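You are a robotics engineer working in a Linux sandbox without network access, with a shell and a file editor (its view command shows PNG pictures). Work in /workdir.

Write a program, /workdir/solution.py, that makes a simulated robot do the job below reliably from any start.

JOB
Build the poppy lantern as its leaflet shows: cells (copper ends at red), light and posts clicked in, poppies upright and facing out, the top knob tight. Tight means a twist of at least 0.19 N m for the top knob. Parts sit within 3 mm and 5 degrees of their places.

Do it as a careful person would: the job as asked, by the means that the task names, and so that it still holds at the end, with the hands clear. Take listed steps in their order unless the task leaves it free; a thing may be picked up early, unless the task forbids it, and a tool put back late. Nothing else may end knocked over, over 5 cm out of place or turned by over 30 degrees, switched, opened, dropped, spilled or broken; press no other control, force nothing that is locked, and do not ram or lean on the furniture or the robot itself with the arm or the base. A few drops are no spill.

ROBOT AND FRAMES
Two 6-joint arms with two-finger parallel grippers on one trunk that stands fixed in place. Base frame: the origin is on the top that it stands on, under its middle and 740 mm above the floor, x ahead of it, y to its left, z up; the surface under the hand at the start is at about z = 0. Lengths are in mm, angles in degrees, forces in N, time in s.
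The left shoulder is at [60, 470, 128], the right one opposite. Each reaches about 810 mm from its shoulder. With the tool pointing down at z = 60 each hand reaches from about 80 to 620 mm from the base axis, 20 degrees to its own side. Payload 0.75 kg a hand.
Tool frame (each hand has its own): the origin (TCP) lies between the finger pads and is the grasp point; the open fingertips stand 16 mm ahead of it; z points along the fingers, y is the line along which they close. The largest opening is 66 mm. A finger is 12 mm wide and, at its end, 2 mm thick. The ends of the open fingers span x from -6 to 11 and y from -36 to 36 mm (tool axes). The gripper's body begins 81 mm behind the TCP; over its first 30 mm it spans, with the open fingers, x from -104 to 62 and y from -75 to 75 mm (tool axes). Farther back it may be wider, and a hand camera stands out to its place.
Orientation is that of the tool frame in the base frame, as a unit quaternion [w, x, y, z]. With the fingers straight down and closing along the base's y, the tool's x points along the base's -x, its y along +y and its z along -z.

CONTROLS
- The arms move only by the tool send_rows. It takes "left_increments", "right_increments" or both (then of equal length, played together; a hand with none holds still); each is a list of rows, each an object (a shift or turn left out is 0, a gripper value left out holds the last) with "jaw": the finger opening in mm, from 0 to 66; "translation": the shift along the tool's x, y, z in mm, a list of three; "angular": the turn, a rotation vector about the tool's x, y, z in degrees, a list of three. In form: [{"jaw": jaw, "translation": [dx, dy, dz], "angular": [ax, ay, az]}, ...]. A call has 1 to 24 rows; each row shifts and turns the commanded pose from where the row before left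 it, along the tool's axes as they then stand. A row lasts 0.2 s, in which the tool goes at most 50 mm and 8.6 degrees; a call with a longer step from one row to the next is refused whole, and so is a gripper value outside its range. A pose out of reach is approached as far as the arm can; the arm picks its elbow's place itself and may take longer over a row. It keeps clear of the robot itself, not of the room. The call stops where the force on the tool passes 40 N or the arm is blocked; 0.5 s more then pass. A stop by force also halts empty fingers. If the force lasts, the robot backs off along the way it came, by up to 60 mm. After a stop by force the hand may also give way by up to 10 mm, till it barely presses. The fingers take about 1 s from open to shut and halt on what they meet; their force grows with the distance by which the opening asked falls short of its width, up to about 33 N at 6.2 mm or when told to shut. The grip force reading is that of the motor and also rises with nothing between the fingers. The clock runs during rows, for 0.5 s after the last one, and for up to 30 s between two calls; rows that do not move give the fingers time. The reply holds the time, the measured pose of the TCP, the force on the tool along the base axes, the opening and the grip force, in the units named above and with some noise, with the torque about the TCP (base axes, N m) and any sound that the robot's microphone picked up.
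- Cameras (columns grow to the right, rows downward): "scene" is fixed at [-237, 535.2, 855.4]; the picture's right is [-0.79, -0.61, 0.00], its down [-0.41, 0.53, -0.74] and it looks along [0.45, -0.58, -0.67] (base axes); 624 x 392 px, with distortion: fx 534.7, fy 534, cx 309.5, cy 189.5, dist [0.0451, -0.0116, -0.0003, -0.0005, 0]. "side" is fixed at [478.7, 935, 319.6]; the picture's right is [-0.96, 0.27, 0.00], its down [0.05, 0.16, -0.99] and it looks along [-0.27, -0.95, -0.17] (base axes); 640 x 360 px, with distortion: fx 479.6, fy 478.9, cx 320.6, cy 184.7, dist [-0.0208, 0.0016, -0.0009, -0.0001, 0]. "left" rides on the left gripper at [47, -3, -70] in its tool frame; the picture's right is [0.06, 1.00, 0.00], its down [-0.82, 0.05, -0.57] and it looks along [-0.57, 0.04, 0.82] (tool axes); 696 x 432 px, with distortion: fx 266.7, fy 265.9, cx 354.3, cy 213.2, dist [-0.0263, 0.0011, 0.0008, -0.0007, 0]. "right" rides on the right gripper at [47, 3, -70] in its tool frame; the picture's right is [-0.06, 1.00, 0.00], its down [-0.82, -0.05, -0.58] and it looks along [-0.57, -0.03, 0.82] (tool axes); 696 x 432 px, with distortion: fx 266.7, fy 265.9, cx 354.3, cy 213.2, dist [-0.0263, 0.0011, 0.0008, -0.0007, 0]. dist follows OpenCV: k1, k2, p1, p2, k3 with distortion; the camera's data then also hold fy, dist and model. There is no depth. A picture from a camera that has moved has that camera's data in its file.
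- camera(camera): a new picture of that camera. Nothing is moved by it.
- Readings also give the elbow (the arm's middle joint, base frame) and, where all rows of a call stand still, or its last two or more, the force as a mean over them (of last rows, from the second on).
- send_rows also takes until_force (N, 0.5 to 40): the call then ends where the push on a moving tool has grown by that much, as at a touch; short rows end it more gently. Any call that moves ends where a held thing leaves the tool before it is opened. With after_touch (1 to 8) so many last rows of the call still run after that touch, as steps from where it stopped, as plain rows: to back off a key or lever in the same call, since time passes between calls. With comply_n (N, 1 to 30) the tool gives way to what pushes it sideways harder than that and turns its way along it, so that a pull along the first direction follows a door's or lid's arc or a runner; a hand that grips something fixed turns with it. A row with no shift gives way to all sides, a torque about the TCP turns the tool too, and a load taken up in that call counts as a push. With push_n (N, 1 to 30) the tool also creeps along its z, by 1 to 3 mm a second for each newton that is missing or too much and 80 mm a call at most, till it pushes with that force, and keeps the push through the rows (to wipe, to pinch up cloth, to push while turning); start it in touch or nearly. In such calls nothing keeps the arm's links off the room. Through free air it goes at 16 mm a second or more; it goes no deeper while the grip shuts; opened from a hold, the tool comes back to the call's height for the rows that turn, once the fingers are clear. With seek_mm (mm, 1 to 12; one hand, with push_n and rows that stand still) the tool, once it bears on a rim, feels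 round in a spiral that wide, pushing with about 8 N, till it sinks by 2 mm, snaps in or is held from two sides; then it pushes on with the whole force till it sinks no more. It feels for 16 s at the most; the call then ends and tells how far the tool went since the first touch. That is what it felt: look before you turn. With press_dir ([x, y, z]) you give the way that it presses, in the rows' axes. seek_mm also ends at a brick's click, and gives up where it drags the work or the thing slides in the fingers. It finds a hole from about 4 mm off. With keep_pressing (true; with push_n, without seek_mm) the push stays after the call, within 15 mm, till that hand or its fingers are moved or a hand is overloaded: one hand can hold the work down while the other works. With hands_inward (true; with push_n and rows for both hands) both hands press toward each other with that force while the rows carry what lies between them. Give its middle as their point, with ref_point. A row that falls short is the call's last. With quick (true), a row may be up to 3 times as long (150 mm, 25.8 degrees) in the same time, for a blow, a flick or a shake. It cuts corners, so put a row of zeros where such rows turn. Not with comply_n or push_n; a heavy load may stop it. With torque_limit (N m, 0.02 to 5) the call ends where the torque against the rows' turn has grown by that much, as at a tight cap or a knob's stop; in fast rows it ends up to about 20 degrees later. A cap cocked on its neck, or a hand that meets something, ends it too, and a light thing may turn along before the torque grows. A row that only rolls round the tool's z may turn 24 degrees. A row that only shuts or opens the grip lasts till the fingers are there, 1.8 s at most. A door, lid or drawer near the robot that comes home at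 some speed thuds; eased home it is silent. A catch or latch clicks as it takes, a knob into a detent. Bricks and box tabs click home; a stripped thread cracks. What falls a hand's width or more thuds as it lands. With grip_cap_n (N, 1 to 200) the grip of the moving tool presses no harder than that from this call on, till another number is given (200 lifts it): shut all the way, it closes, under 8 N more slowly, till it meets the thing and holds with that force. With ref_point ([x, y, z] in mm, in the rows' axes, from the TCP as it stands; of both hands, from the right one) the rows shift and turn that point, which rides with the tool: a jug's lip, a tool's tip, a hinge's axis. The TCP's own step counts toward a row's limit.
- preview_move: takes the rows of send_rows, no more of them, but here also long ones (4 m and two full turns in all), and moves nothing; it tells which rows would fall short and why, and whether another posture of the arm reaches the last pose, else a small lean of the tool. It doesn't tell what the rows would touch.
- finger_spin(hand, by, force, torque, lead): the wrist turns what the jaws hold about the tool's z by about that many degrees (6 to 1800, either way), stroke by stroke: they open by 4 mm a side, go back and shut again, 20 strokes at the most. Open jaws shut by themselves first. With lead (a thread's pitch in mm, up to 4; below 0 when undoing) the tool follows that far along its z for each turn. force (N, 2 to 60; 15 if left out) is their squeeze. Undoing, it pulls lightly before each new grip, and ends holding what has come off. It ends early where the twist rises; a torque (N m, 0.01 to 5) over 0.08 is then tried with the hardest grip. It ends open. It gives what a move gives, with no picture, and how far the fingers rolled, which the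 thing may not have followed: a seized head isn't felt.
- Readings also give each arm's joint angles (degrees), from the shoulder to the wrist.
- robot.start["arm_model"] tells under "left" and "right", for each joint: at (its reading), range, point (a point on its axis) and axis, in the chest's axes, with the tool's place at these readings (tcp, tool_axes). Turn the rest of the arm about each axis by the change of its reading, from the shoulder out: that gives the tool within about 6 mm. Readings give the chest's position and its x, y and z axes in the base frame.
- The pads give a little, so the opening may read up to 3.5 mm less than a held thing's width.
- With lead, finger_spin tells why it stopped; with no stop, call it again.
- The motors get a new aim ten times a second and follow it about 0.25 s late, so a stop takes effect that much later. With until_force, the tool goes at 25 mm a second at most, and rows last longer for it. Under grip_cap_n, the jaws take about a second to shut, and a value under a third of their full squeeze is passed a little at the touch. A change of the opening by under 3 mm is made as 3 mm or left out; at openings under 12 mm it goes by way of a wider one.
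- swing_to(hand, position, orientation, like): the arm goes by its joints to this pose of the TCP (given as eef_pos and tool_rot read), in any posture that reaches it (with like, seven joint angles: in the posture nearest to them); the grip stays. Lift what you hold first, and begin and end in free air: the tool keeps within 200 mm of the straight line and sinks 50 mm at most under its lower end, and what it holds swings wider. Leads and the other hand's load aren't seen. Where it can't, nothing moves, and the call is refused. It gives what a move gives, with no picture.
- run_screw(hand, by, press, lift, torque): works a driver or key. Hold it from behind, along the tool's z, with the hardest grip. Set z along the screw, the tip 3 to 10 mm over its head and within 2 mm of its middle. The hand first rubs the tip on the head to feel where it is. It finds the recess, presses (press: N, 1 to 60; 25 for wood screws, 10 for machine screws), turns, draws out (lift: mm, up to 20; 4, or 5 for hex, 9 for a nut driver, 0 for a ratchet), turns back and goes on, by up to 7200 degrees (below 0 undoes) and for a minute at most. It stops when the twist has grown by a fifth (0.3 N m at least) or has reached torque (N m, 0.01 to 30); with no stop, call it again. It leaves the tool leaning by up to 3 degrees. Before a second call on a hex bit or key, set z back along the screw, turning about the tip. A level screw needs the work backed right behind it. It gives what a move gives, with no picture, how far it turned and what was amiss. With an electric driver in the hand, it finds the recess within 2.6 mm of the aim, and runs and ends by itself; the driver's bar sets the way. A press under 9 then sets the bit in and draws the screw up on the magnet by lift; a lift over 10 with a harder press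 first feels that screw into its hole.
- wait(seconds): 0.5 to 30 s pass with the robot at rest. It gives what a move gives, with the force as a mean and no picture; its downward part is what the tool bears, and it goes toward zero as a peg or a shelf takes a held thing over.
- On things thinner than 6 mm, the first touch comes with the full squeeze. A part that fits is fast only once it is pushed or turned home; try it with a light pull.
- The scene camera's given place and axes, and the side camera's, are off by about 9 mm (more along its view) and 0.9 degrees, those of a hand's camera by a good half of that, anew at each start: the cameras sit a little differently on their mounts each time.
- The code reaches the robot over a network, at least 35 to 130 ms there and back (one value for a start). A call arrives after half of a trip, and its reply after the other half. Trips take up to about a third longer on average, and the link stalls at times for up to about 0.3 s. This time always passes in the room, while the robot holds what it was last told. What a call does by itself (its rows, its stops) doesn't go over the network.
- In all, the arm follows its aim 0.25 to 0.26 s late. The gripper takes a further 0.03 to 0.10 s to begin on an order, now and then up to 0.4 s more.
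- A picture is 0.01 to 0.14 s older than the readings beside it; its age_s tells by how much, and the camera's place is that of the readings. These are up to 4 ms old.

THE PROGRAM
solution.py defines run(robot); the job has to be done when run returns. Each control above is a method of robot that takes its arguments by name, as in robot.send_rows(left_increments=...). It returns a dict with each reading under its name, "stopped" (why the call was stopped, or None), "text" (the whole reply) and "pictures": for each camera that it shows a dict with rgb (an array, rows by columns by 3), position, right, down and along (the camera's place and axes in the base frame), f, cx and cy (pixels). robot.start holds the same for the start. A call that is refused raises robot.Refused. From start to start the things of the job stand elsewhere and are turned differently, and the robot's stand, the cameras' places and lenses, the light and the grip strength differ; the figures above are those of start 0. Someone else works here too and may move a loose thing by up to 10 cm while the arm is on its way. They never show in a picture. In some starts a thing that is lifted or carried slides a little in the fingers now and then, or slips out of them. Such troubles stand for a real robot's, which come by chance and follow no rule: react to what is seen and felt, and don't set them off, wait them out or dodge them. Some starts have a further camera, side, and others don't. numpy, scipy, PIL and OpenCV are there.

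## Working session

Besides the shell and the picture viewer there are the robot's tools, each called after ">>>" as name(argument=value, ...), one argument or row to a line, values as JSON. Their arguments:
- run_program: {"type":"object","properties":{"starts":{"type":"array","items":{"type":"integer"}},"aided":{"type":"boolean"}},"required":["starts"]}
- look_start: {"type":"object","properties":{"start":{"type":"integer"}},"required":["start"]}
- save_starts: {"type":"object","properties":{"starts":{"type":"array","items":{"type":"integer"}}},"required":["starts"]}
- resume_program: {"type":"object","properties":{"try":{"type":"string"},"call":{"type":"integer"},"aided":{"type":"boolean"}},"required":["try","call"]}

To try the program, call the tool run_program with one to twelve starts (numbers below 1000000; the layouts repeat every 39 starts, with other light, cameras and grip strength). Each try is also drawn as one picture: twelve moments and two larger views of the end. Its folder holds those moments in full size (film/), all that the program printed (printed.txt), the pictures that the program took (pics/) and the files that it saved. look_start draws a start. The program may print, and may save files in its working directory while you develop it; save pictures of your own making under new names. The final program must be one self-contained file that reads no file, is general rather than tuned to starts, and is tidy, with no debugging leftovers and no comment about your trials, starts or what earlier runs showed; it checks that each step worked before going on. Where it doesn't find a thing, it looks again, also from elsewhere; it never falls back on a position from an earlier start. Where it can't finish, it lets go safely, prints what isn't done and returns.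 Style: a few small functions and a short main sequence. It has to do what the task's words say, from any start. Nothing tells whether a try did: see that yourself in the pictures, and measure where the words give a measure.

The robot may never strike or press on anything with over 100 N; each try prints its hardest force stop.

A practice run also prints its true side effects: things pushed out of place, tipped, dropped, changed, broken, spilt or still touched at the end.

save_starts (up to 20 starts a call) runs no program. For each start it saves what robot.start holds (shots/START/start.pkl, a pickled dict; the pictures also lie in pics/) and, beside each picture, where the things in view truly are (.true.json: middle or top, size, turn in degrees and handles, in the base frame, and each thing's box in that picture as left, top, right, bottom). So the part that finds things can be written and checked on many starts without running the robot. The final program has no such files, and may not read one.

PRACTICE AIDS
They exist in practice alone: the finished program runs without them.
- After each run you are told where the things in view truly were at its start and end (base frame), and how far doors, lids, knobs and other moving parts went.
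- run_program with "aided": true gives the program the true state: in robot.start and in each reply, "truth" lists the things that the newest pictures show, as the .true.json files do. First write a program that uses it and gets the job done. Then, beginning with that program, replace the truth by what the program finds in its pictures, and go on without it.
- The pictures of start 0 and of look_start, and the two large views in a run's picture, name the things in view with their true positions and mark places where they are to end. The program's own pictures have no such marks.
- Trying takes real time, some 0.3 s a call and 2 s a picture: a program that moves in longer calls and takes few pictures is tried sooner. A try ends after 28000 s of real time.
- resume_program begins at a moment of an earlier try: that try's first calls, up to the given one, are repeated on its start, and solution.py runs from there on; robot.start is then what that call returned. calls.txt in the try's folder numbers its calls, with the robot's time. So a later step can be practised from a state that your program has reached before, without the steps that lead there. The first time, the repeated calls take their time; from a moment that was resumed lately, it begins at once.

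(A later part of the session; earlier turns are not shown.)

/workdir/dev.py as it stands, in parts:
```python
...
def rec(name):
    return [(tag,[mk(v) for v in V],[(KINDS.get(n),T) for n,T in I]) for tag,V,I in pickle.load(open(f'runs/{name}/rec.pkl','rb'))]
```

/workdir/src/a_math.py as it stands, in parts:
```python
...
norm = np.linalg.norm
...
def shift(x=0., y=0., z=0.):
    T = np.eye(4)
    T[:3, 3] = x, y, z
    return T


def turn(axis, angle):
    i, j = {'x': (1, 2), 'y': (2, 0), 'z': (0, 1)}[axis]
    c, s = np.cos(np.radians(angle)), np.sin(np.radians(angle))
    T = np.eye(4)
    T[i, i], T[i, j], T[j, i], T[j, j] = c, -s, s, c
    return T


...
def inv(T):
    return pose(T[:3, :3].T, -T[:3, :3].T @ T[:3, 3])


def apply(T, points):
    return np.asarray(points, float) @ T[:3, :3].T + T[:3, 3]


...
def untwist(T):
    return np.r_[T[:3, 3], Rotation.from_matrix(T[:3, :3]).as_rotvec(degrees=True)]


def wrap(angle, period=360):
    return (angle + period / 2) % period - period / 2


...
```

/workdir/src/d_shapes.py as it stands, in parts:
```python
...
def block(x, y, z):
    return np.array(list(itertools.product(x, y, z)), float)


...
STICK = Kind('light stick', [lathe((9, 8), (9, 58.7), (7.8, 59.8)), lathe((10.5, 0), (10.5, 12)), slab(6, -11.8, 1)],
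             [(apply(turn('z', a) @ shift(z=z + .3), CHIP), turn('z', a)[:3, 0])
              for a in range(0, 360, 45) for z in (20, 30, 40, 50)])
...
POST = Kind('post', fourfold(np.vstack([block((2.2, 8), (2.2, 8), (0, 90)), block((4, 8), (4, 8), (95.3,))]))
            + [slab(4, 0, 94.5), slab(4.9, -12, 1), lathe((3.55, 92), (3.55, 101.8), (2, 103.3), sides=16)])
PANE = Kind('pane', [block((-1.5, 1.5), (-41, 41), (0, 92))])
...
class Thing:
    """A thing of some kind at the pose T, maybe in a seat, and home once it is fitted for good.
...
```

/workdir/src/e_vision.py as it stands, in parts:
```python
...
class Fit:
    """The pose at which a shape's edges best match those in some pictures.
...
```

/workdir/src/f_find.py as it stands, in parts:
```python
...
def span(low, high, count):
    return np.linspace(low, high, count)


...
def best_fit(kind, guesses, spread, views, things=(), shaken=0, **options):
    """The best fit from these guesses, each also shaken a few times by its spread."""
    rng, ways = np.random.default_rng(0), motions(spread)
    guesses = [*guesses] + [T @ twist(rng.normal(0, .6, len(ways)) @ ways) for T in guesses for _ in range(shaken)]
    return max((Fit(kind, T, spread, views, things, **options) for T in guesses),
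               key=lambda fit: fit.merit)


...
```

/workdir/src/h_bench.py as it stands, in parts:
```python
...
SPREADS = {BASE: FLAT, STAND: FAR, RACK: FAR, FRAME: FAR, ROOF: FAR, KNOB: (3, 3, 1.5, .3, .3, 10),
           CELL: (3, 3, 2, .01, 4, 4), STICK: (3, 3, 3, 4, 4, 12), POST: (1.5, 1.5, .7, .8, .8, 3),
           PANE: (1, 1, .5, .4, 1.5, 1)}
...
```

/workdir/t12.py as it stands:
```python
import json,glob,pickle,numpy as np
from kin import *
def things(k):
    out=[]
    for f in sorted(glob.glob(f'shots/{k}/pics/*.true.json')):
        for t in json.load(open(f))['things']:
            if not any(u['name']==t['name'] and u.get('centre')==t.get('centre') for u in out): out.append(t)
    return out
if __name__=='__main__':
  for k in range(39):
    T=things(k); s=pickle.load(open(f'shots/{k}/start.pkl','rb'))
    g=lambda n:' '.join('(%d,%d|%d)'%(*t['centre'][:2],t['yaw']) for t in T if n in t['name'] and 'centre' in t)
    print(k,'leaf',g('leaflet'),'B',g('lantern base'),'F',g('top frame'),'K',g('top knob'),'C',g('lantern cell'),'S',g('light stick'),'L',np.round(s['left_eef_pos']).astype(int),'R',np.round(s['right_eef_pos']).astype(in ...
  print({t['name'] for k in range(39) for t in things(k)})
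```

>>> run_program(
  starts=[6,13,14,15,18,19,21,23],
  aided=true,
)

```text
start 6: the program ran to its end; ended at 1435 s after 746 calls; force stops 0; side effects: none; picture: runs/026_start6/film.png
truly, at the start (base frame, mm): lantern base middle [165.0, -10.0, 21.0], turned 180.0 degrees; poppy pane middle [139.0, 127.0, 52.0], turned -90.0 degrees; poppy pane middle [175.0, 126.0, 52.0], turned -90.0 degrees; poppy pane middle [216.0, 126.0, 52.0], turned -90.0 degrees; poppy pane middle [252.0, 126.0, 52.0], turned -90.0 degrees; top frame middle [393.0, -248.0, 24.0], turned -93.0 degrees; lantern roof middle [354.0, -41.0, 19.0], turned -69.0 degrees; lantern cell middle [201.0, -186.0, 17.0], turned -99.0 degrees; lantern cell middle [244.0, -193.0, 17.0], turned -99.0 degrees; light stick middle [167.0, -136.0, 13.0], turned -142.0 degrees; grooved post middle [295.0, -177.0, 65.0], turned -99.0 degrees; grooved post middle [289.0, -216.0, 65.0], turned -99.0 degrees; grooved post middle [283.0, -254.0, 65.0], turned -99.0 degrees; grooved post middle [276.0, -293.0, 65.0], turned -99.0 degrees; top knob middle [303.0, 108.0, 15.0], turned 134.0 degrees; panel rack middle [196.0, 126.0, 10.0], turned -90.0 degrees
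truly, at the end (base frame, mm): lantern base middle [165.0, -10.0, 21.0], turned 180.0 degrees; poppy pane middle [120.0, -10.0, 74.0], turned -91.0 degrees; poppy pane middle [166.0, 35.0, 74.0], turned 180.0 degrees; poppy pane middle [212.0, -11.0, 74.0], turned 90.0 degrees; poppy pane middle [165.0, -56.0, 74.0], turned 0.0 degrees; top frame middle [166.0, -11.0, 146.0], turned -91.0 degrees; lantern roof middle [166.0, -11.0, 145.0], turned -1.0 degrees; lantern cell middle [165.0, -36.0, 38.0], turned 180.0 degrees; lantern cell middle [166.0, 16.0, 37.0], turned 180.0 degrees; light stick middle [165.0, -10.0, 52.0], turned -1.0 degrees; grooved post middle [211.0, -57.0, 73.0], turned -90.0 degrees; grooved post middle [212.0, 35.0, 73.0], turned -90.0 degrees; grooved post middle [119.0, -56.0, 73.0], turned -90.0 degrees; grooved post middle [120.0, 36.0, 73.0], turned -90.0 degrees; top knob middle [166.0, -11.0, 178.0], turned 72.0 degrees; motor driver middle [276.0, 345.0, 22.0], turned -90.0 degrees

start 13: the program ran to its end; ended at 1687 s after 823 calls; force stops 0; side effects: none; picture: runs/026_start13/film.png
truly, at the start (base frame, mm): lantern base middle [156.0, -38.0, 21.0], turned 52.0 degrees; poppy pane middle [215.0, 172.0, 52.0], turned -107.0 degrees; poppy pane middle [250.0, 161.0, 52.0], turned -107.0 degrees; poppy pane middle [289.0, 149.0, 52.0], turned -107.0 degrees; poppy pane middle [323.0, 139.0, 52.0], turned -107.0 degrees; top frame middle [431.0, -280.0, 24.0], turned -103.0 degrees; lantern roof middle [442.0, -72.0, 19.0], turned -101.0 degrees; lantern cell middle [193.0, -231.0, 10.0], turned 166.0 degrees; lantern cell middle [274.0, -222.0, 17.0], turned -91.0 degrees; light stick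 middle [311.0, -147.0, 10.0], turned -168.0 degrees; grooved post middle [322.0, -199.0, 65.0], turned -91.0 degrees; grooved post middle [322.0, -238.0, 65.0], turned -91.0 degrees; grooved post middle [321.0, -277.0, 65.0], turned -91.0 degrees; grooved post middle [321.0, -316.0, 65.0], turned -91.0 degrees; top knob middle [331.0, 43.0, 15.0], turned -52.0 degrees; panel rack middle [269.0, 155.0, 10.0], turned -107.0 degrees
truly, at the end (base frame, mm): lantern base middle [155.0, -39.0, 21.0], turned 52.0 degrees; poppy pane middle [191.0, -67.0, 74.0], turned 52.0 degrees; poppy pane middle [119.0, -10.0, 74.0], turned -128.0 degrees; poppy pane middle [184.0, -2.0, 74.0], turned 142.0 degrees; poppy pane middle [126.0, -74.0, 74.0], turned -38.0 degrees; top frame middle [155.0, -39.0, 146.0], turned -39.0 degrees; lantern roof middle [155.0, -38.0, 145.0], turned -39.0 degrees; lantern cell middle [175.0, -55.0, 37.0], turned 52.0 degrees; lantern cell middle [135.0, -23.0, 37.0], turned 51.0 degrees; light stick middle [155.0, -39.0, 52.0], turned -39.0 degrees; grooved post middle [90.0, -46.0, 73.0], turned -128.0 degrees; grooved post middle [148.0, 26.0, 73.0], turned -129.0 degrees; grooved post middle [162.0, -103.0, 73.0], turned -39.0 degrees; grooved post middle [220.0, -31.0, 73.0], turned -129.0 degrees; top knob middle [155.0, -39.0, 178.0], turned -53.0 degrees; motor driver middle [326.0, 385.0, 22.0], turned -90.0 degrees

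start 14: the program ran to its end; ended at 1464 s after 770 calls; force stops 0; side effects: none; picture: runs/026_start14/film.png
truly, at the start (base frame, mm): lantern base middle [286.0, -108.0, 21.0], turned -93.0 degrees; poppy pane middle [283.0, 98.0, 52.0], turned -101.0 degrees; poppy pane middle [319.0, 91.0, 52.0], turned -101.0 degrees; poppy pane middle [359.0, 83.0, 52.0], turned -101.0 degrees; poppy pane middle [394.0, 76.0, 52.0], turned -101.0 degrees; top frame middle [429.0, -298.0, 24.0], turned 5.0 degrees; lantern roof middle [439.0, -107.0, 19.0], turned -83.0 degrees; lantern cell middle [117.0, -214.0, 7.0], turned 82.0 degrees; lantern cell middle [257.0, -275.0, 17.0], turned -85.0 degrees; light stick middle [87.0, -81.0, 10.0], turned 176.0 degrees; grooved post middle [303.0, -247.0, 65.0], turned -85.0 degrees; grooved post middle [306.0, -286.0, 65.0], turned -85.0 degrees; grooved post middle [309.0, -325.0, 65.0], turned -85.0 degrees; grooved post middle [313.0, -364.0, 65.0], turned -85.0 degrees; top knob middle [340.0, -14.0, 15.0], turned 2.0 degrees; panel rack middle [339.0, 87.0, 10.0], turned -101.0 degrees
truly, at the end (base frame, mm): lantern base middle [286.0, -107.0, 21.0], turned -93.0 degrees; poppy pane middle [240.0, -104.0, 74.0], turned -93.0 degrees; poppy pane middle [332.0, -109.0, 74.0], turned 87.0 degrees; poppy pane middle [284.0, -152.0, 74.0], turned -3.0 degrees; poppy pane middle [289.0, -61.0, 74.0], turned 177.0 degrees; top frame middle [286.0, -107.0, 146.0], turned -4.0 degrees; lantern roof middle [286.0, -107.0, 145.0], turned -94.0 degrees; lantern cell middle [312.0, -108.0, 37.0], turned -94.0 degrees; lantern cell middle [260.0, -105.0, 37.0], turned -93.0 degrees; light stick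 middle [286.0, -107.0, 52.0], turned 179.0 degrees; grooved post middle [330.0, -155.0, 73.0], turned -4.0 degrees; grooved post middle [335.0, -63.0, 73.0], turned -93.0 degrees; grooved post middle [238.0, -150.0, 73.0], turned -4.0 degrees; grooved post middle [243.0, -58.0, 73.0], turned -94.0 degrees; top knob middle [286.0, -107.0, 178.0], turned 27.0 degrees; motor driver middle [326.0, 375.0, 22.0], turned -90.0 degrees

start 15: the program ran to its end; ended at 1439 s after 727 calls; force stops 0; side effects: none; picture: runs/026_start15/film.png
truly, at the start (base frame, mm): lantern base middle [279.0, -141.0, 21.0], turned 19.0 degrees; poppy pane middle [272.0, 90.0, 52.0], turned -120.0 degrees; poppy pane middle [303.0, 71.0, 52.0], turned -120.0 degrees; poppy pane middle [338.0, 51.0, 52.0], turned -120.0 degrees; poppy pane middle [369.0, 33.0, 52.0], turned -120.0 degrees; top frame middle [450.0, -320.0, 24.0], turned -90.0 degrees; lantern roof middle [445.0, -165.0, 19.0], turned -90.0 degrees; lantern cell middle [130.0, -324.0, 7.0], turned 42.0 degrees; lantern cell middle [279.0, -285.0, 13.0], turned -175.0 degrees; light stick middle [99.0, -132.0, 10.0], turned -173.0 degrees; grooved post middle [352.0, -304.0, 65.0], turned -96.0 degrees; grooved post middle [348.0, -343.0, 65.0], turned -96.0 degrees; grooved post middle [344.0, -382.0, 65.0], turned -96.0 degrees; grooved post middle [340.0, -421.0, 65.0], turned -96.0 degrees; top knob middle [397.0, -45.0, 15.0], turned 94.0 degrees; spacer sleeve middle [410.0, 406.0, 26.0], turned 90.0 degrees
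truly, at the end (base frame, mm): lantern base middle [278.0, -141.0, 21.0], turned 19.0 degrees; poppy pane middle [322.0, -125.0, 74.0], turned 109.0 degrees; poppy pane middle [293.0, -184.0, 74.0], turned 19.0 degrees; poppy pane middle [235.0, -155.0, 74.0], turned -71.0 degrees; poppy pane middle [264.0, -96.0, 74.0], turned -161.0 degrees; top frame middle [278.0, -141.0, 146.0], turned -72.0 degrees; lantern roof middle [278.0, -140.0, 145.0], turned -72.0 degrees; lantern cell middle [286.0, -165.0, 37.0], turned 19.0 degrees; lantern cell middle [270.0, -116.0, 37.0], turned 18.0 degrees; light stick middle [278.0, -141.0, 52.0], turned 112.0 degrees; grooved post middle [220.0, -112.0, 73.0], turned 18.0 degrees; grooved post middle [307.0, -82.0, 73.0], turned -72.0 degrees; grooved post middle [249.0, -199.0, 73.0], turned -162.0 degrees; grooved post middle [336.0, -170.0, 73.0], turned -72.0 degrees; top knob middle [278.0, -141.0, 178.0], turned 47.0 degrees; motor driver middle [326.0, 365.0, 22.0], turned -90.0 degrees

start 18: the program ran to its end; ended at 1528 s after 743 calls; force stops 0; side effects: none; picture: runs/026_start18/film.png
truly, at the start (base frame, mm): lantern base middle [250.0, -97.0, 21.0], turned -176.0 degrees; poppy pane middle [136.0, 117.0, 52.0], turned -111.0 degrees; poppy pane middle [170.0, 104.0, 52.0], turned -111.0 degrees; poppy pane middle [208.0, 89.0, 52.0], turned -111.0 degrees; poppy pane middle [241.0, 76.0, 52.0], turned -111.0 degrees; top frame middle [442.0, -312.0, 24.0], turned -88.0 degrees; lantern roof middle [421.0, -130.0, 19.0], turned 82.0 degrees; lantern cell middle [119.0, -276.0, 7.0], turned -87.0 degrees; lantern cell middle [285.0, -261.0, 17.0], turned -90.0 degrees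; light stick middle [115.0, -140.0, 10.0], turned 156.0 degrees; grooved post middle [333.0, -238.0, 65.0], turned -90.0 degrees; grooved post middle [333.0, -277.0, 65.0], turned -90.0 degrees; grooved post middle [333.0, -316.0, 65.0], turned -90.0 degrees; grooved post middle [333.0, -355.0, 65.0], turned -90.0 degrees; top knob middle [318.0, 23.0, 15.0], turned -55.0 degrees; panel rack middle [189.0, 96.0, 10.0], turned -111.0 degrees
truly, at the end (base frame, mm): lantern base middle [250.0, -96.0, 21.0], turned -177.0 degrees; poppy pane middle [253.0, -141.0, 74.0], turned 4.0 degrees; poppy pane middle [296.0, -93.0, 74.0], turned 93.0 degrees; poppy pane middle [247.0, -49.0, 74.0], turned -177.0 degrees; poppy pane middle [204.0, -98.0, 74.0], turned -86.0 degrees; top frame middle [250.0, -96.0, 146.0], turned -87.0 degrees; lantern roof middle [249.0, -96.0, 145.0], turned 93.0 degrees; lantern cell middle [252.0, -122.0, 37.0], turned -177.0 degrees; lantern cell middle [249.0, -70.0, 37.0], turned -177.0 degrees; light stick middle [250.0, -96.0, 52.0], turned -177.0 degrees; grooved post middle [293.0, -47.0, 73.0], turned 3.0 degrees; grooved post middle [299.0, -139.0, 73.0], turned -87.0 degrees; grooved post middle [207.0, -145.0, 73.0], turned 3.0 degrees; grooved post middle [201.0, -53.0, 73.0], turned -87.0 degrees; top knob middle [250.0, -96.0, 178.0], turned -100.0 degrees; radio module middle [280.0, 415.0, 18.0], turned -90.0 degrees

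start 19: the program ran to its end; ended at 1396 s after 735 calls; force stops 0; side effects: none; picture: runs/026_start19/film.png
truly, at the start (base frame, mm): lantern base middle [271.0, -31.0, 21.0], turned -98.0 degrees; poppy pane middle [179.0, 122.0, 52.0], turned -86.0 degrees; poppy pane middle [215.0, 125.0, 52.0], turned -86.0 degrees; poppy pane middle [256.0, 128.0, 52.0], turned -86.0 degrees; poppy pane middle [292.0, 130.0, 52.0], turned -86.0 degrees; top frame middle [447.0, -198.0, 24.0], turned -174.0 degrees; lantern roof middle [437.0, -53.0, 19.0], turned -83.0 degrees; lantern cell middle [114.0, -133.0, 7.0], turned -18.0 degrees; lantern cell middle [285.0, -199.0, 16.0], turned -102.0 degrees; light stick middle [194.0, -263.0, 11.0], turned 0.0 degrees; grooved post middle [330.0, -166.0, 65.0], turned -90.0 degrees; grooved post middle [330.0, -205.0, 65.0], turned -90.0 degrees; grooved post middle [330.0, -244.0, 65.0], turned -90.0 degrees; grooved post middle [330.0, -283.0, 65.0], turned -90.0 degrees; top knob middle [438.0, 92.0, 15.0], turned -105.0 degrees; panel rack middle [236.0, 126.0, 10.0], turned -86.0 degrees
truly, at the end (base frame, mm): lantern base middle [271.0, -30.0, 21.0], turned -99.0 degrees; poppy pane middle [278.0, 16.0, 74.0], turned 171.0 degrees; poppy pane middle [226.0, -23.0, 74.0], turned -99.0 degrees; poppy pane middle [317.0, -37.0, 74.0], turned 81.0 degrees; poppy pane middle [264.0, -75.0, 74.0], turned -9.0 degrees; top frame middle [271.0, -30.0, 146.0], turned 171.0 degrees; lantern roof middle [271.0, -29.0, 145.0], turned -99.0 degrees; lantern cell middle [297.0, -34.0, 37.0], turned -99.0 degrees; light stick middle [271.0, -30.0, 52.0], turned -9.0 degrees; grooved post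 middle [324.0, 8.0, 73.0], turned -99.0 degrees; grooved post middle [310.0, -83.0, 73.0], turned -99.0 degrees; grooved post middle [219.0, -69.0, 73.0], turned -9.0 degrees; grooved post middle [233.0, 22.0, 73.0], turned -99.0 degrees; top knob middle [271.0, -30.0, 178.0], turned -158.0 degrees; motor driver middle [326.0, 385.0, 22.0], turned -90.0 degrees; motor driver middle [326.0, 425.0, 22.0], turned -90.0 degrees

start 21: the program ran to its end; ended at 1439 s after 716 calls; force stops 0; side effects: none; picture: runs/026_start21/film.png
truly, at the start (base frame, mm): lantern base middle [273.0, -133.0, 21.0], turned 139.0 degrees; poppy pane middle [194.0, 68.0, 52.0], turned -96.0 degrees; poppy pane middle [230.0, 65.0, 52.0], turned -96.0 degrees; poppy pane middle [270.0, 60.0, 52.0], turned -96.0 degrees; poppy pane middle [306.0, 56.0, 52.0], turned -96.0 degrees; top frame middle [444.0, -368.0, 24.0], turned 89.0 degrees; lantern roof middle [445.0, -182.0, 19.0], turned -90.0 degrees; lantern cell middle [227.0, -308.0, 13.0], turned -24.0 degrees; lantern cell middle [291.0, -315.0, 17.0], turned -100.0 degrees; light stick middle [152.0, -343.0, 10.0], turned -12.0 degrees; grooved post middle [343.0, -300.0, 65.0], turned -100.0 degrees; grooved post middle [336.0, -339.0, 65.0], turned -100.0 degrees; grooved post middle [329.0, -377.0, 65.0], turned -100.0 degrees; grooved post middle [322.0, -415.0, 65.0], turned -100.0 degrees; top knob middle [404.0, 82.0, 15.0], turned -49.0 degrees; spacer sleeve middle [410.0, 406.0, 26.0], turned 90.0 degrees
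truly, at the end (base frame, mm): lantern base middle [273.0, -134.0, 21.0], turned 138.0 degrees; poppy pane middle [238.0, -103.0, 74.0], turned -132.0 degrees; poppy pane middle [242.0, -168.0, 74.0], turned -42.0 degrees; poppy pane middle [303.0, -100.0, 74.0], turned 138.0 degrees; poppy pane middle [307.0, -165.0, 74.0], turned 48.0 degrees; top frame middle [273.0, -134.0, 146.0], turned 137.0 degrees; lantern roof middle [272.0, -134.0, 145.0], turned -43.0 degrees; lantern cell middle [256.0, -154.0, 38.0], turned 137.0 degrees; light stick middle [273.0, -134.0, 52.0], turned 139.0 degrees; grooved post middle [269.0, -69.0, 73.0], turned -42.0 degrees; grooved post middle [276.0, -199.0, 73.0], turned -132.0 degrees; grooved post middle [208.0, -138.0, 73.0], turned -42.0 degrees; grooved post middle [338.0, -131.0, 73.0], turned -132.0 degrees; top knob middle [273.0, -134.0, 178.0], turned -58.0 degrees; parts stand middle [281.0, -351.0, 10.0], turned -100.0 degrees; terminal block middle [234.0, 325.0, 20.0], turned -90.0 degrees

start 23: the program ran to its end; ended at 1251 s after 674 calls; force stops 0; side effects: none; picture: runs/026_start23/film.png
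truly, at the start (base frame, mm): lantern base middle [308.0, -170.0, 21.0], turned 91.0 degrees; poppy pane middle [237.0, 8.0, 52.0], turned -88.0 degrees; poppy pane middle [273.0, 10.0, 52.0], turned -88.0 degrees; poppy pane middle [314.0, 11.0, 52.0], turned -88.0 degrees; poppy pane middle [350.0, 13.0, 52.0], turned -88.0 degrees; top frame middle [450.0, -370.0, 24.0], turned -90.0 degrees; lantern roof middle [445.0, -215.0, 19.0], turned -90.0 degrees; lantern cell middle [151.0, -321.0, 7.0], turned 119.0 degrees; lantern cell middle [280.0, -371.0, 17.0], turned -79.0 degrees; light stick middle [169.0, -224.0, 10.0], turned -125.0 degrees; grooved post middle [322.0, -338.0, 65.0], turned -79.0 degrees; grooved post middle [330.0, -376.0, 65.0], turned -79.0 degrees; grooved post middle [337.0, -415.0, 65.0], turned -79.0 degrees; grooved post middle [345.0, -453.0, 65.0], turned -79.0 degrees; top knob middle [441.0, -110.0, 15.0], turned 15.0 degrees; fan guard middle [440.0, 450.0, 5.0], turned -90.0 degrees
truly, at the end (base frame, mm): lantern base middle [308.0, -171.0, 21.0], turned 91.0 degrees; poppy pane middle [262.0, -171.0, 74.0], turned -89.0 degrees; poppy pane middle [308.0, -125.0, 74.0], turned -179.0 degrees; poppy pane middle [355.0, -170.0, 74.0], turned 91.0 degrees; poppy pane middle [310.0, -217.0, 74.0], turned 1.0 degrees; top frame middle [308.0, -171.0, 146.0], turned -90.0 degrees; lantern roof middle [308.0, -172.0, 145.0], turned -89.0 degrees; grooved post middle [353.0, -124.0, 73.0], turned 1.0 degrees; grooved post middle [355.0, -216.0, 73.0], turned -179.0 degrees; grooved post middle [261.0, -126.0, 73.0], turned 1.0 degrees; grooved post middle [263.0, -218.0, 73.0], turned 1.0 degrees; top knob middle [308.0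, -171.0, 178.0], turned 32.0 degrees; parts stand middle [284.0, -405.0, 10.0], turned -79.0 degrees; motor driver middle [326.0, 315.0, 22.0], turned -90.0 degrees; radio module middle [280.0, 315.0, 18.0], turned -90.0 degrees; spacer sleeve middle [410.0, 356.0, 26.0], turned 90.0 degrees
```

```bash
cd /workdir; ./pr.sh $(ls runs | grep ^026_)
```

```text
== 026_start13 |69 cell R8 f0 >6 * @-2 |106 cell R22 f0 >5 * @-2 |138 light R46 >45 * seek-2 @-2 |170 post R0 >0 * @-4 |201 post R0 >1 * seek-1 @-1 |229 post R0 >0 * @-3 |258 post R0 >0 * @-4 |289 pane L2 r69(3,0) p69(4,3) f0 g77(4,1) f0 >0 g73(3,0) @-2 |335 pane L2 r56(4,0) W65(4,2) f0 g74(6,0) f0 >0 @-2 p74(4,2) P100(4,2) |383 pane R1 p77(3,1) f0 f0 >0 @1 |430 pane L1 r57(3,1) W66(4,2) p54(3,1) W61 f0 <TRUTH moved panel rack [269. 155. 10.] -> [262. 163. 10.] tilt 0 call 443> f0 >0 g72(3,0) @-3 |475 pane L16 p64(4,1) f0 p55 g73(3,0) f0 >13 g68(4,0) <Setback: something holds the left arm back.> >14~ S64(3,1) g64(3,1) @0 |534 pane L15 p76(4,2) f0 f0 >14 g72(3,1) @-3 |588 top R0 >0 @-2 |621 roof R0 >0 g59 @1 |659 knob R15 k72(3,4) >12 @-0 |685 tight R0........ M0.40 @-4 <CELL [175.0, -55.0, 37.0] 8 [29.0, 45.0] 52.0> <CELL [135.0, -23.0, 37.0] 9 [29.0, 45.0] 51.0>
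== 026_start14 |67 cell R0 c45 W62(6,8) c35 <Setback: the cell is not where it was.> |97 cell R21 f0 >6 * @-1 |127 cell R15 f0 >6 * @-3 |156 light R7~ l47(4,4) W64(7,8) f-114 |159 light R3 f-61 >90 g62 * seek-2 @-2 |194 post R0 >0 * seek-2 @-2 |218 post R0 >0 * @-1 |249 post R0 >0 * seek-1 @-1 |278 post R0 <TRUTH moved parts stand [263. -309. 10.] -> [255. -312. 10.] tilt 0 call 288> >0 * @0 |306 pane R15 p72(6,4) f0 f0 >14 @0 |350 pane R15 r56(3,0) W63(6,1) f0 g71(7,2) f0 >12 g72(5,2) @-2 |394 pane R29 r66(3,0) p60(3,1) W75(2,4) f0 <TRUTH moved panel rack [339. 87. 10.] -> [329. 86. 10.] tilt 0 call 406> f0 >29 g66(3,0) @1 p74(4,2) P100(4,2) |441 pane R2 p77(4,2) f0 f0 >1 g74(3,2) @-0 |487 pane R30 p67(4,0) f0 f0 >30 g70(4,1) @3 p76(3,2) P100(3,2) |528 top R0 >0 @-0 |559 roof R0 >0 g56 @-1 |594 knob L45 g49 >46 b60(4,1) W60(5,1) @-3 b55 W65 k53 W54 |630 tight R0 k62........ M0.31 M0.38 @-5 <CELL [261.0, -105.0, 37.0] 10 [29.0, 45.0] -93.0> <CELL [313.0, -108.0, 37.0] 174 [29.0, 45.0] -94.0> <CELL [312.0, -108.0, 37.0] 173 [29.0, 45.0] -94.0>
== 026_start15 |67 cell R0 f0 >6 * @-3 |106 cell R22 f0 >7 S68 * @-0 |140 light R46 g75(1,15) f0 >45 g60(0,13) <REPLAN> >44 g60 * seek-0 @-0 |176 post R0 >0 * seek-2 @-2 |203 post R0 >0 * seek-2 @-2 |234 post R0 >0 * seek-3 @-3 |264 post R0 s76(3,0) >0 * seek-1 @-1 |302 pane R15 f0 f0 >15 g74(3,1) @0 |345 pane R15 f0 g75(4,2) f0 >16 S75(7,3) g75(7,3) @1 |386 pane R14 p76(4,2) f0 g77(3,1) f0 >16 g72(4,2) @-0 |435 pane R14 r56 W67(3,1) f0 <TRUTH moved panel rack [320. 61. 10.] -> [312. 59. 10.] tilt 0 call 449> g75(4,1) f0 >15 g69(5,0) @-1 p78(3,1) P100(3,1) |482 top R0 >0 @0 |519 roof R0 >0 g69(8,0) @-2 |556 knob R0 >1 @-2 |587 tight R0........ M0.40 @-6 <CELL [286.0, -165.0, 37.0] 7 [29.0, 46.0] 19.0> <CELL [270.0, -116.0, 37.0] 27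 [27.0, 47.0] 18.0>
== 026_start18 |68 cell R0 f0 >7 * @-2 |98 cell R21 f0 >6 * @-1 |128 light R31 g69(1,9) f8 >60 g65(1,5) * seek-2 @-2 |159 post R0 >1 * seek-2 @-2 |190 post R0 >0 * @-0 |216 post R0 s77(3,1) <TRUTH moved parts stand [288. -296. 10.] -> [280. -298. 10.] tilt 0 call 227> >0 seek10 seek8 <BLOCKED> >0 g70(4,0) * @-0 |272 post R0 >0 * seek-3 @-3 |300 pane R15 r69(3,0) p73(4,1) f0 g73(4,1) f0 >16 g75(4,2) <BLOCKED> >14 @2 |364 pane R15 f0 g73(3,1) f0 >15 g69(4,1) @0 p73(3,2) P100(3,2) |408 pane R15 p75(4,2) f0 g73(3,0) f0 >15 g74(3,1) @2 |456 pane R15 r70(3,1) f0 g76(3,1) f0 >15 @1 |501 top R0 >0 @-0 |538 roof R0 >0 g61 @-1 |577 knob R0 k71(3,1) >1 g62 @-3 k62 W63 |603 tight R0........ M0.37 @-4 <CELL [252.0, -122.0, 37.0] 3 [30.0, 45.0] -177.0> <CELL [249.0, -70.0, 37.0] 12 [29.0, 46.0] -177.0>
== 026_start19 |68 cell R0 f0 >7 f0 * @-2 |99 cell R23 f0 >7 * @-3 |132 light R2~ >2~ @-2 |154 light R46 l50(2,10) W57(7,41) |158 light R49 l61(1,22) W59 l61 g71(0,15) f0 >44 g64(0,17) f-120 <REPLAN> >43 * seek-1 @-1 |197 post R0 >0 * @-5 |229 post R0 >0 * @-4 |257 post R0 >0 * seek-2 @-2 |289 post R0 >0 g62 * seek-3 @-1 |318 pane L2 f0 g61 f0 >0 S72(6,1) g73(6,1) @0 |365 pane L14 p70(4,3) f0 p62 g65(10,3) f0 >18 g64(5,4) @-1 |410 pane L30 p64(5,1) f0 g71(3,1) f0 >28 g66(4,2) @-0 |457 pane R30 p66(3,1) f0 g68(4,1) f0 >30 g64(3,1) @1 |501 top R0 >0 @-1 |531 roof R0 >0 @-2 |563 knob L15 g71(3,1) >15 g61(4,1) @-1 |595 tight R0........ M0.34 M0.40 @-6 <CELL [246.0, -26.0, 37.0] 8 [29.0, 45.0] -98.0> <CELL [297.0, -34.0, 37.0] 27 [27.0, 47.0] -99.0>
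== 026_start21 |68 cell R1 f0 >8 * @-2 |101 cell R22 f0 >6 * @-1 |128 light R29 l59(1,4) W70(5,2) g68(1,21) f6 >59 g64(0,22) <REPLAN> >59 g66 * seek-1 @-1 |163 post R0 >0 * @-1 |194 post R0 >0 seek9 seek8 <BLOCKED> >0 g70(6,3) * seek-1 @-1 |250 post R0 >0 * seek-1 @-1 |277 post R0 s75(3,0) >0 * seek-3 @-4 |308 pane R3 f0 f0 >0 @1 |354 pane R15 p77(5,3) f0 g73(3,0) f0 >14 g71(3,1) @-1 |396 pane R14 r57(3,0) W68(4,0) p62(3,2) W63 f0 f0 >15 g69(5,1) @-1 |436 pane R14 p72(4,5) f0 f0 >15 g72(3,0) @-1 |478 top R0 >0 @-1 |514 roof R0 >1 @-2 |548 knob R29 >30 @-3 |577 tight R0........ M0.34 M0.37 @-4 <CELL [290.0, -114.0, 37.0] 9 [29.0, 45.0] 139.0> <CELL [256.0, -153.0, 38.0] 11 [29.0, 47.0] 138.0>
== 026_start23 |67 cell R1 f0 >6 * @-1 |96 cell R22 f0 >9 * @-2 |127 light R16 >75 g56 * seek-1 @-1 |157 post R0 >0 * seek-3 @-3 |186 post R1 >0 * @-3 |215 post R1 >0 * @-3 |240 post R1 >0 * seek-3 @-3 |270 pane R3 r70 p77(6,4) f0 g72(3,0) f0 >0 g72(3,0) @-2 |311 pane R3 r64(5,0) p67(4,0) f0 <TRUTH moved panel rack [294. 11. 10.] -> [285. 7. 10.] tilt 0 call 322> g72(4,0) f0 >0 @2 |352 pane R2 r67(6,0) p70(4,1) f0 g71(3,0) f0 >0 @1 |399 pane R2 p73(4,1) f0 g69(4,1) f0 >1 @-3 |443 top R0 >0 @-3 |472 roof R0 >0 b62 g60 @-0 |505 knob R0 k72(3,1) >0 @-3 |531 tight R0........ M0.31 M0.42 @-4 <CELL [282.0, -171.0, 37.0] 9 [29.0, 45.0] 91.0> <CELL [334.0, -170.0, 37.0] 10 [29.0, 46.0] 91.0>
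== 026_start6 |71 cell R11 f0 >7 * @-2 |101 cell R22 f0 >7 * @-2 |133 light R28 >59 * @-3 |165 post R0 >0 * seek-3 @-4 |191 post R0 >0 * @-1 |218 post R0 >0 seek9 seek6 <BLOCKED> >0 S72(7,2) g72(7,2) * @-0 |270 post R0 >1 * @-3 |299 pane L2 p68(4,3) f0 f0 >0 f0 @1 |342 pane L3 f0 f0 >1 @0 |383 pane L2 p61(5,3) W68(5,1) f0 f0 >0 S73(9,1) g73(9,1) @0 |434 pane R30 r73(3,1) p70(5,1) f0 f0 >30 g72(3,0) @-0 |477 top R0 >0 @-3 |508 roof R0 <CALL 517 send_rows stopped in row 8 (right hand): the held thing left the tool;> <Setback: the right arm could not follow.> |542 roof R0 >0 g60 @-1 |574 knob L0 g62 >0 g59 @-3 |606 tight L0........ M0.36 @-5 <CELL [165.0, -36.0, 38.0] 7 [29.0, 47.0] 180.0> <CELL [165.0, 16.0, 38.0] 11 [29.0, 46.0] 180.0>
```

View /workdir/runs/026_start23/film.png

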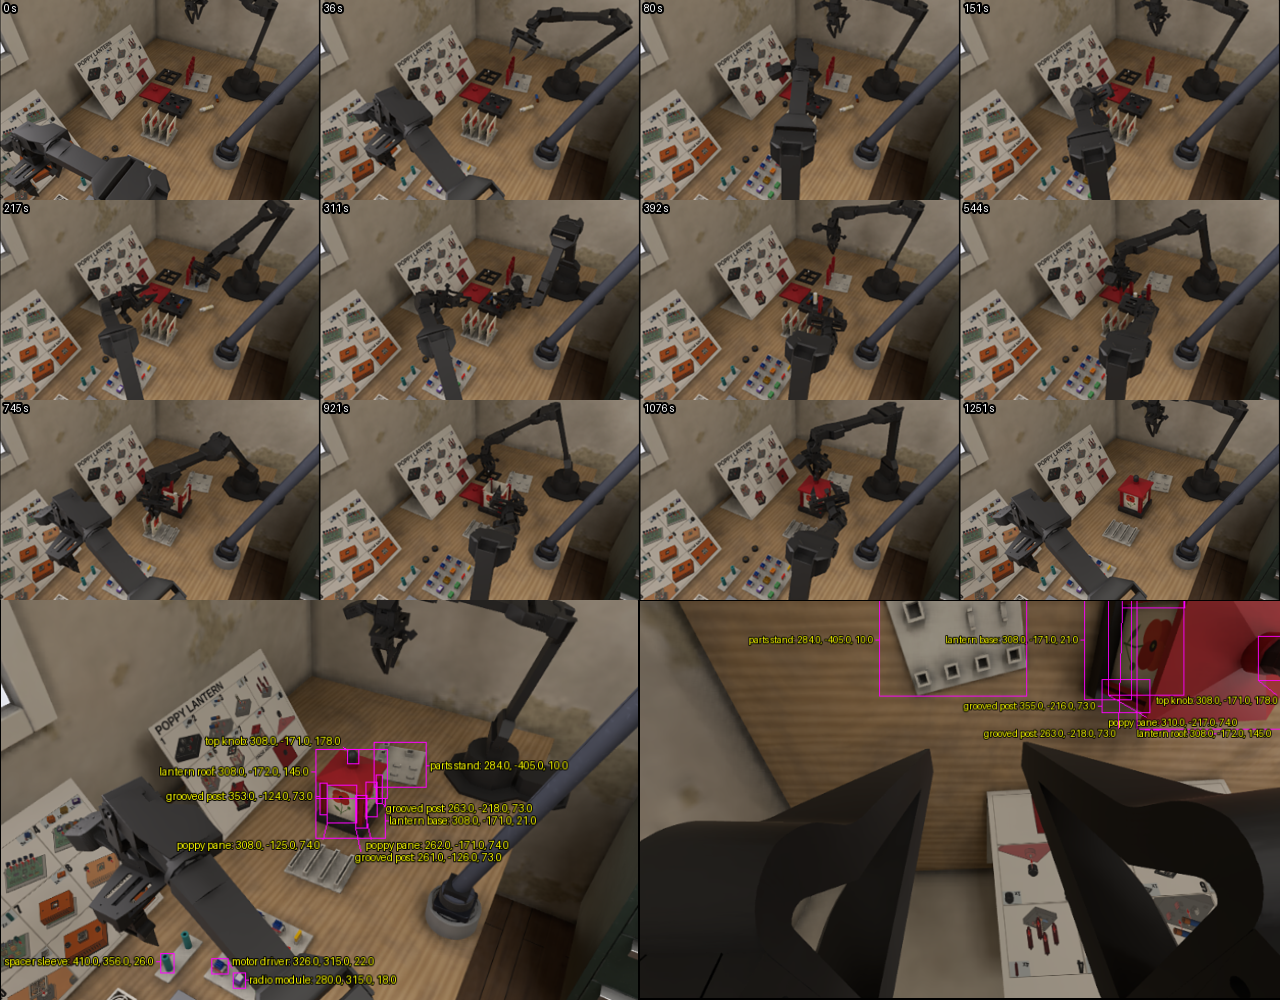

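```bash
cd /workdir && grep -n -B22 "something holds" runs/026_start13/printed.txt | cut -c1-200; echo; grep -n -B8 -A3 "Setback" runs/026_start14/printed.txt | cut -c1-200; echo;  grep -n -B8 -A12 "Setback" runs/026_start6/printed.txt | cut -c1-260; cat show.py
```

```text
450- locate pane 0.75 220.88 [0.72 -0.06 0.13 -0.18 -0.23 -0.15]
451- placed 1 1 [0.72 -0.06 0.13 -0.18 -0.23 -0.15]
452-PICK pane left lean 16.21 True call 475
453- locate rack 0.73 520.51 [2.08 -1.82 0.46 -0.37 -0.69 -0.15]
454- locate pane 0.64 105.45 [-3.59 0.19 0.68 -0.31 -0.79 0.05]
455- facing 0.0
456- settle [-0.16 -0.45 1.92] [0.07 -0.26 0.04 -0.29 -0.03 0.39]
457- locate pane 0.55 176.87 [-0.01 0.14 0.06 0.02 -0.05 0.02]
458- down [0.56 -0.17 -0.07] [1.36 -0.13 -0.63] F [1. -1.5 5.1] w 17.0 0.1
459- shut [0.55 -0.16 0. ] [1.05 -0.43 -0.84] F [0.1 0.1 6.9] w 2.1 33.6
460- up [0.74 0.13 -0.09] [-0.47 1.55 -4.52] F [0.8 -0.1 -7. ] w 2.1 33.1
461- grip 0.73 131.9 [0.15 -1.11 2.77 0.38 0. 0.01]
462- fine 0.73 130.58 [0.2 -0.99 3.02 0.49 0.06 -0.11]
463- facing 0.0
464-PLACE lean 13.59 True call 485
465- locate base 0.67 1159.13 [0.1 -0.38 0.11 0.05 -0.14 -0.01]
466- anchor right 0.67 901.57 [0.47 -0.09 0.37 0.03 -0.2 0.07]
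467- anchor left 0.68 257.01 [-0.5 0.02 -0.24 -0.15 0.18 -0.06]
468- grip 0.68 301.3 [0.56 -1.01 -3.67 -0.43 -0.22 0.16]
469- fine 0.68 301.77 [0.64 -0.96 -3.75 -0.34 -0.24 0.25]
470- facing 0.25
471- settle [-0.68 -0.25 15.22] [-0.15 -1.58 -0.01 0.14 0. -0.02]
472:Setback: something holds the left arm back.

48-cell [252.44 -273.41 14.76] -84.55 [-0. 0.02 1. ] 0.61
49-light stick [82.68 -80.39 9.2 ] -94.12 [-1. 0.07 -0.04] 0.98
50-PICK cell right lean 0.39 True call 67
51- locate cell 0.45 84.44 [0.33 -1.65 0.71 -0. -0.22 0.02]
52- wide 0.62 73.98 [3.7 -6.28 3.07 0.27 -8.18 0.52]
53- facing 0.5
54- settle [0.3 0.08 0.7 ] [-0.1 -0.16 0.01 0.1 0.03 -0.47]
55- locate cell 0.35 89.21 [-1.1 0.84 0.47 -0.01 -0.82 1.95]
56:Setback: the cell is not where it was.
57- locate base 0.75 654.2 [0.04 -0.41 -0.07 -0.27 -0.04 0.06]
58- locate stand 0.76 502.73 [-0.09 0.1 -0.7 -0.06 -0.05 -0.15]
59- locate rack 0.68 953.24 [-0.46 -0.61 -0.1 0.29 0.13 -0.1 ]

480- placed 1 1 [0.66 0.13 0.35 -0.04 0.22 0.01]
481-PICK roof right lean 0.23 True call 508
482- locate roof 0.76 175.5 [0.08 -0.31 0.7 -0.32 -0.04 -0.13]
483- settle [0.02 -0.07 0.68] [-0.01 -0.2 0.22 0.01 -0.2 -0.15]
484- locate roof 0.76 235.23 [-0.11 -0.08 0.16 0.03 0.04 0.05]
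485- down [-0.1 -0.05 -0.21] [-0.11 0.2 2.13] F [2.1 1.2 4.9] w 39.5 0.1
486- shut [-0. 0.2 -0.21] [-0.82 0.22 0.55] F [-2.4 -4.2 4.3] w 26.8 27.6
487- CALL 517 send_rows stopped in row 8 (right hand): the held thing left the tool;
488:Setback: the right arm could not follow.
489- locate base 0.71 1757.14 [0.19 -0.6 0.71 -0.22 0.4 -0.09]
490- locate stand 0.76 813.52 [-1.19 -1.8 -0.35 0.15 0.65 -0.17]
491- locate rack 0.73 455.83 [-0.79 -0.15 -0.82 -0.19 0.3 0.38]
492- find roof 0.99 0.75 [344.61 -41.63 -0.13]
493- find knob 0.97 0.76 [297.16 107.76 -0.84]
494- find knob 0.88 0.52 [209.33 0.71 -0.08]
495- find knob 0.71 0 [126. 67. 0.]
496-wall [200. -621. 450.] 0.0 [0. 0. 1.] 0.0
497-beyond [475. 500. 140.] 0.0 [0. 0. 1.] 0.0
498-base [158.68 -10.02 20.11] 179.56 [-0. -0. 1.] 0.0
499-stand [227.51 -231.16 9.05] -9.93 [0. -0. 1.] 0.0
500-rack [191.08 130.52 8.53] -2.51 [-0.01 -0. 1. ] 0.0
# show.py RUN tag kind first count [radius] [size] [cols] [z]: overlay crops
from dev import *
run,tag,name,first,count=sys.argv[1:6]; a=[float(x) for x in sys.argv[6:]]+[None]*4; rad,size,cols=a[0] or 80,int(a[1] or 400),int(a[2] or 4)
P=[r for r in rec(run) if r[0] in tag.split(',') and r[2] and r[2][0][0] and r[2][0][0].name.startswith(name)]; print(len(P),[p[0] for p in P][int(first):][:int(count)])
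ims=[]
for tag,V,I in P[int(first):][:int(count)]:
    I=[i for i in I if i[0]]; c=apply(I[0][1],I[0][0].middle if a[3] is None else (0,0,a[3]))
    ims+=[draw(v,I,c,rad,size,.6) for v in V]
save('v/a.png',grid(ims,cols))
```

```bash
cd /workdir && export OMP_NUM_THREADS=1; sed -n 30,49p runs/026_start14/printed.txt | cut -c1-150; sed -n 57,90p runs/026_start14/printed.txt | grep -i cell | cut -c1-150; python show.py 026_start14 lost,pick cell 0 2 50 300 4; cat runs/026_*/printed.txt | grep " settle" | python -c "
import sys,re,numpy as np
A=np.array([[float(x) for x in re.findall(r'-?\d+\.?\d*',l)][:9] for l in sys.stdin]); print(len(A)); print(A[np.abs(A[:,:3]).max(1)>5])"
```

```text
wall [200. -669. 450.] 0.0 [0. 0. 1.] 0.0
beyond [475. 500. 140.] 0.0 [0. 0. 1.] 0.0
base [281.82 -106.94 19.94] -93.26 [-0.01 0. 1. ] 0.0
stand [258.39 -308.41 8.54] 5.11 [-0.01 -0.01 1. ] 0.0
rack [333.53 87.83 9.3 ] 169.17 [0. -0. 1.] 0.0
leaflet [595.58 -94.33 127.75] 0.58 [0.46 0. 0.89] 0.0
post [308.42 -362.29 63.64] 5.48 [-0.01 0. 1. ] 0.0
post [305.17 -324.1 63.48] 4.25 [-0. 0. 1.] 0.0
post [298.08 -246.28 63.61] 4.64 [0. 0. 1.] 0.0
post [301.75 -284.91 63.49] 4.55 [-0. -0. 1.] 0.0
pane [354.01 83.73 51.28] 169.1 [0.05 -0.01 1. ] 0.5
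pane [278.2 98.21 51.47] 169.03 [-0.05 0.01 1. ] 0.67
pane [313.33 91.48 51.27] 168.94 [-0.04 0. 1. ] 0.77
pane [389.38 76.97 51.1 ] 169.06 [0.05 -0.01 1. ] 0.51
roof [434.79 -105.27 18.06] 6.74 [-0.01 -0. 1. ] 0.0
top frame [424.58 -296.9 23. ] 95.04 [0. -0. 1.] 0.0
knob [335.31 -12.89 14.52] 8.69 [-0. 0. 1.] 0.0
cell [112.11 -214. 6.5 ] 81.97 [-0. -0.01 1. ] 0.93
cell [252.44 -273.41 14.76] -84.55 [-0. 0.02 1. ] 0.61
light stick [82.68 -80.39 9.2 ] -94.12 [-1. 0.07 -0.04] 0.98
 find cell 1.03 0.71 [182.76 -141.56 5.61]
 find cell 0.97 0.72 [252.18 -273.38 14.64]
cell [182.74 -141.66 6.5 ] 81.53 [0. 0.01 1. ] 0.74
cell [252.17 -273.28 14.64] -84.58 [0. 0. 1.] 0.75
3 ['lost', 'pick']
648
[[-6.800e-01 -2.500e-01  1.522e+01 -1.500e-01 -1.580e+00 -1.000e-02
   1.400e-01  0.000e+00 -2.000e-02]
 [ 9.000e-01  1.770e+00  1.013e+01  2.000e-02 -1.640e+00  1.050e+00
   1.500e-01 -4.000e-01 -2.000e-02]
 [-3.000e-02 -1.000e+00  8.460e+00  2.000e-02 -5.200e-01 -6.500e-01
  -5.000e-02  2.800e-01 -1.200e-01]
 [-1.550e+00  5.800e-01 -5.830e+00 -1.000e-02  4.200e-01  3.900e-01
  -1.800e-01 -3.900e-01 -7.500e-01]
 [ 9.200e-01 -1.240e+00 -5.310e+00  1.900e-01  6.500e-01 -1.100e-01
  -3.600e-01 -1.600e-01 -4.500e-01]]
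```

View /workdir/v/a.png

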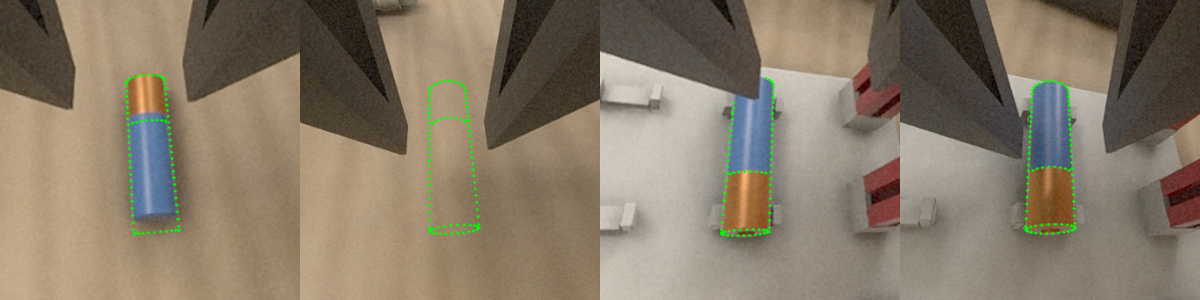

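```bash
cd /workdir && export OMP_NUM_THREADS=1; cat > t63.py <<'E'
from dev import *
import collections
rng=np.random.default_rng(1); res=collections.defaultdict(list); tm=np.zeros(3)
def nudge(th,x,y,a): return shift(*th.middle+(x,y,0))@turn('z',a)@shift(*-th.middle)@th.T
for run in sys.argv[1:]:
    seen=set()
    for tag,V,I in rec(run):
        if tag!='pick': continue
        k,T=I[0]
        if k in(POST,PANE) and k in seen: continue
        seen.add(k)
        for rep in range(3):
            G=nudge(Thing(k,T),*rng.normal(0,(6,6,5)))
            if k is STICK: G=G@turn('z',rng.uniform(-22,22))
            th=Thing(k,G); sp=np.array(SPREADS[k]); views=V[:1]
            t0=time.time(); a=best_fit(k,[G],sp*3,views,[],shaken=24,reaches=(14,8,4,2.5)); t1=time.time()
            b=best_fit(k,[nudge(th,*v) for v in rng.normal(0,(6,6,5),(16,3))],sp,views,[],shaken=1,reaches=(14,8,4,2.5)); t2=time.time()
            rough=sorted((Fit(k,nudge(th,*v),sp,views,[],(14,)) for v in block(span(-14,14,5),span(-14,14,5),(-7,0,7))),key=lambda f:-f.merit)[:5]
            c=best_fit(k,[f.T for f in rough],sp,views,[],shaken=3); tm+=[t1-t0,t2-t1,time.time()-t2]
            def ok(f):
                d=untwist(inv(T)@f.T); m=norm(apply(f.T,k.middle)-apply(T,k.middle))
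                return m<2.5 and (abs(wrap(d[5],45))<8 if k is STICK else True)
            res[k.name].append([ok(a),ok(b),ok(c)])
for n,r in res.items(): print(n,len(r),np.mean(r,0))
print(tm)
E
python t63.py 026_start6 026_start13 026_start14 026_start15 > /tmp/o1 & python t63.py 026_start18 026_start19 026_start21 026_start23 > /tmp/o2; wait; paste /tmp/o1 /tmp/o2
```

```text
cell 24 [0.75 0.92 1.  ]	cell 24 [0.83 0.96 0.96]
light stick 12 [0.58 0.75 1.  ]	light stick 15 [0.53 0.6  0.73]
post 12 [0.75 0.92 0.75]	post 12 [0.83 0.83 0.92]
pane 12 [0.25 0.17 0.58]	pane 12 [0.42 0.25 0.25]
top frame 12 [0.75 0.83 1.  ]	top frame 12 [0.92 0.92 1.  ]
roof 15 [1. 1. 1.]	roof 12 [0.83 0.92 1.  ]
knob 24 [0.96 1.   1.  ]	knob 24 [0.96 0.96 1.  ]
[22.68 29.14 36.13]	[23.62 30.14 37.55]
```

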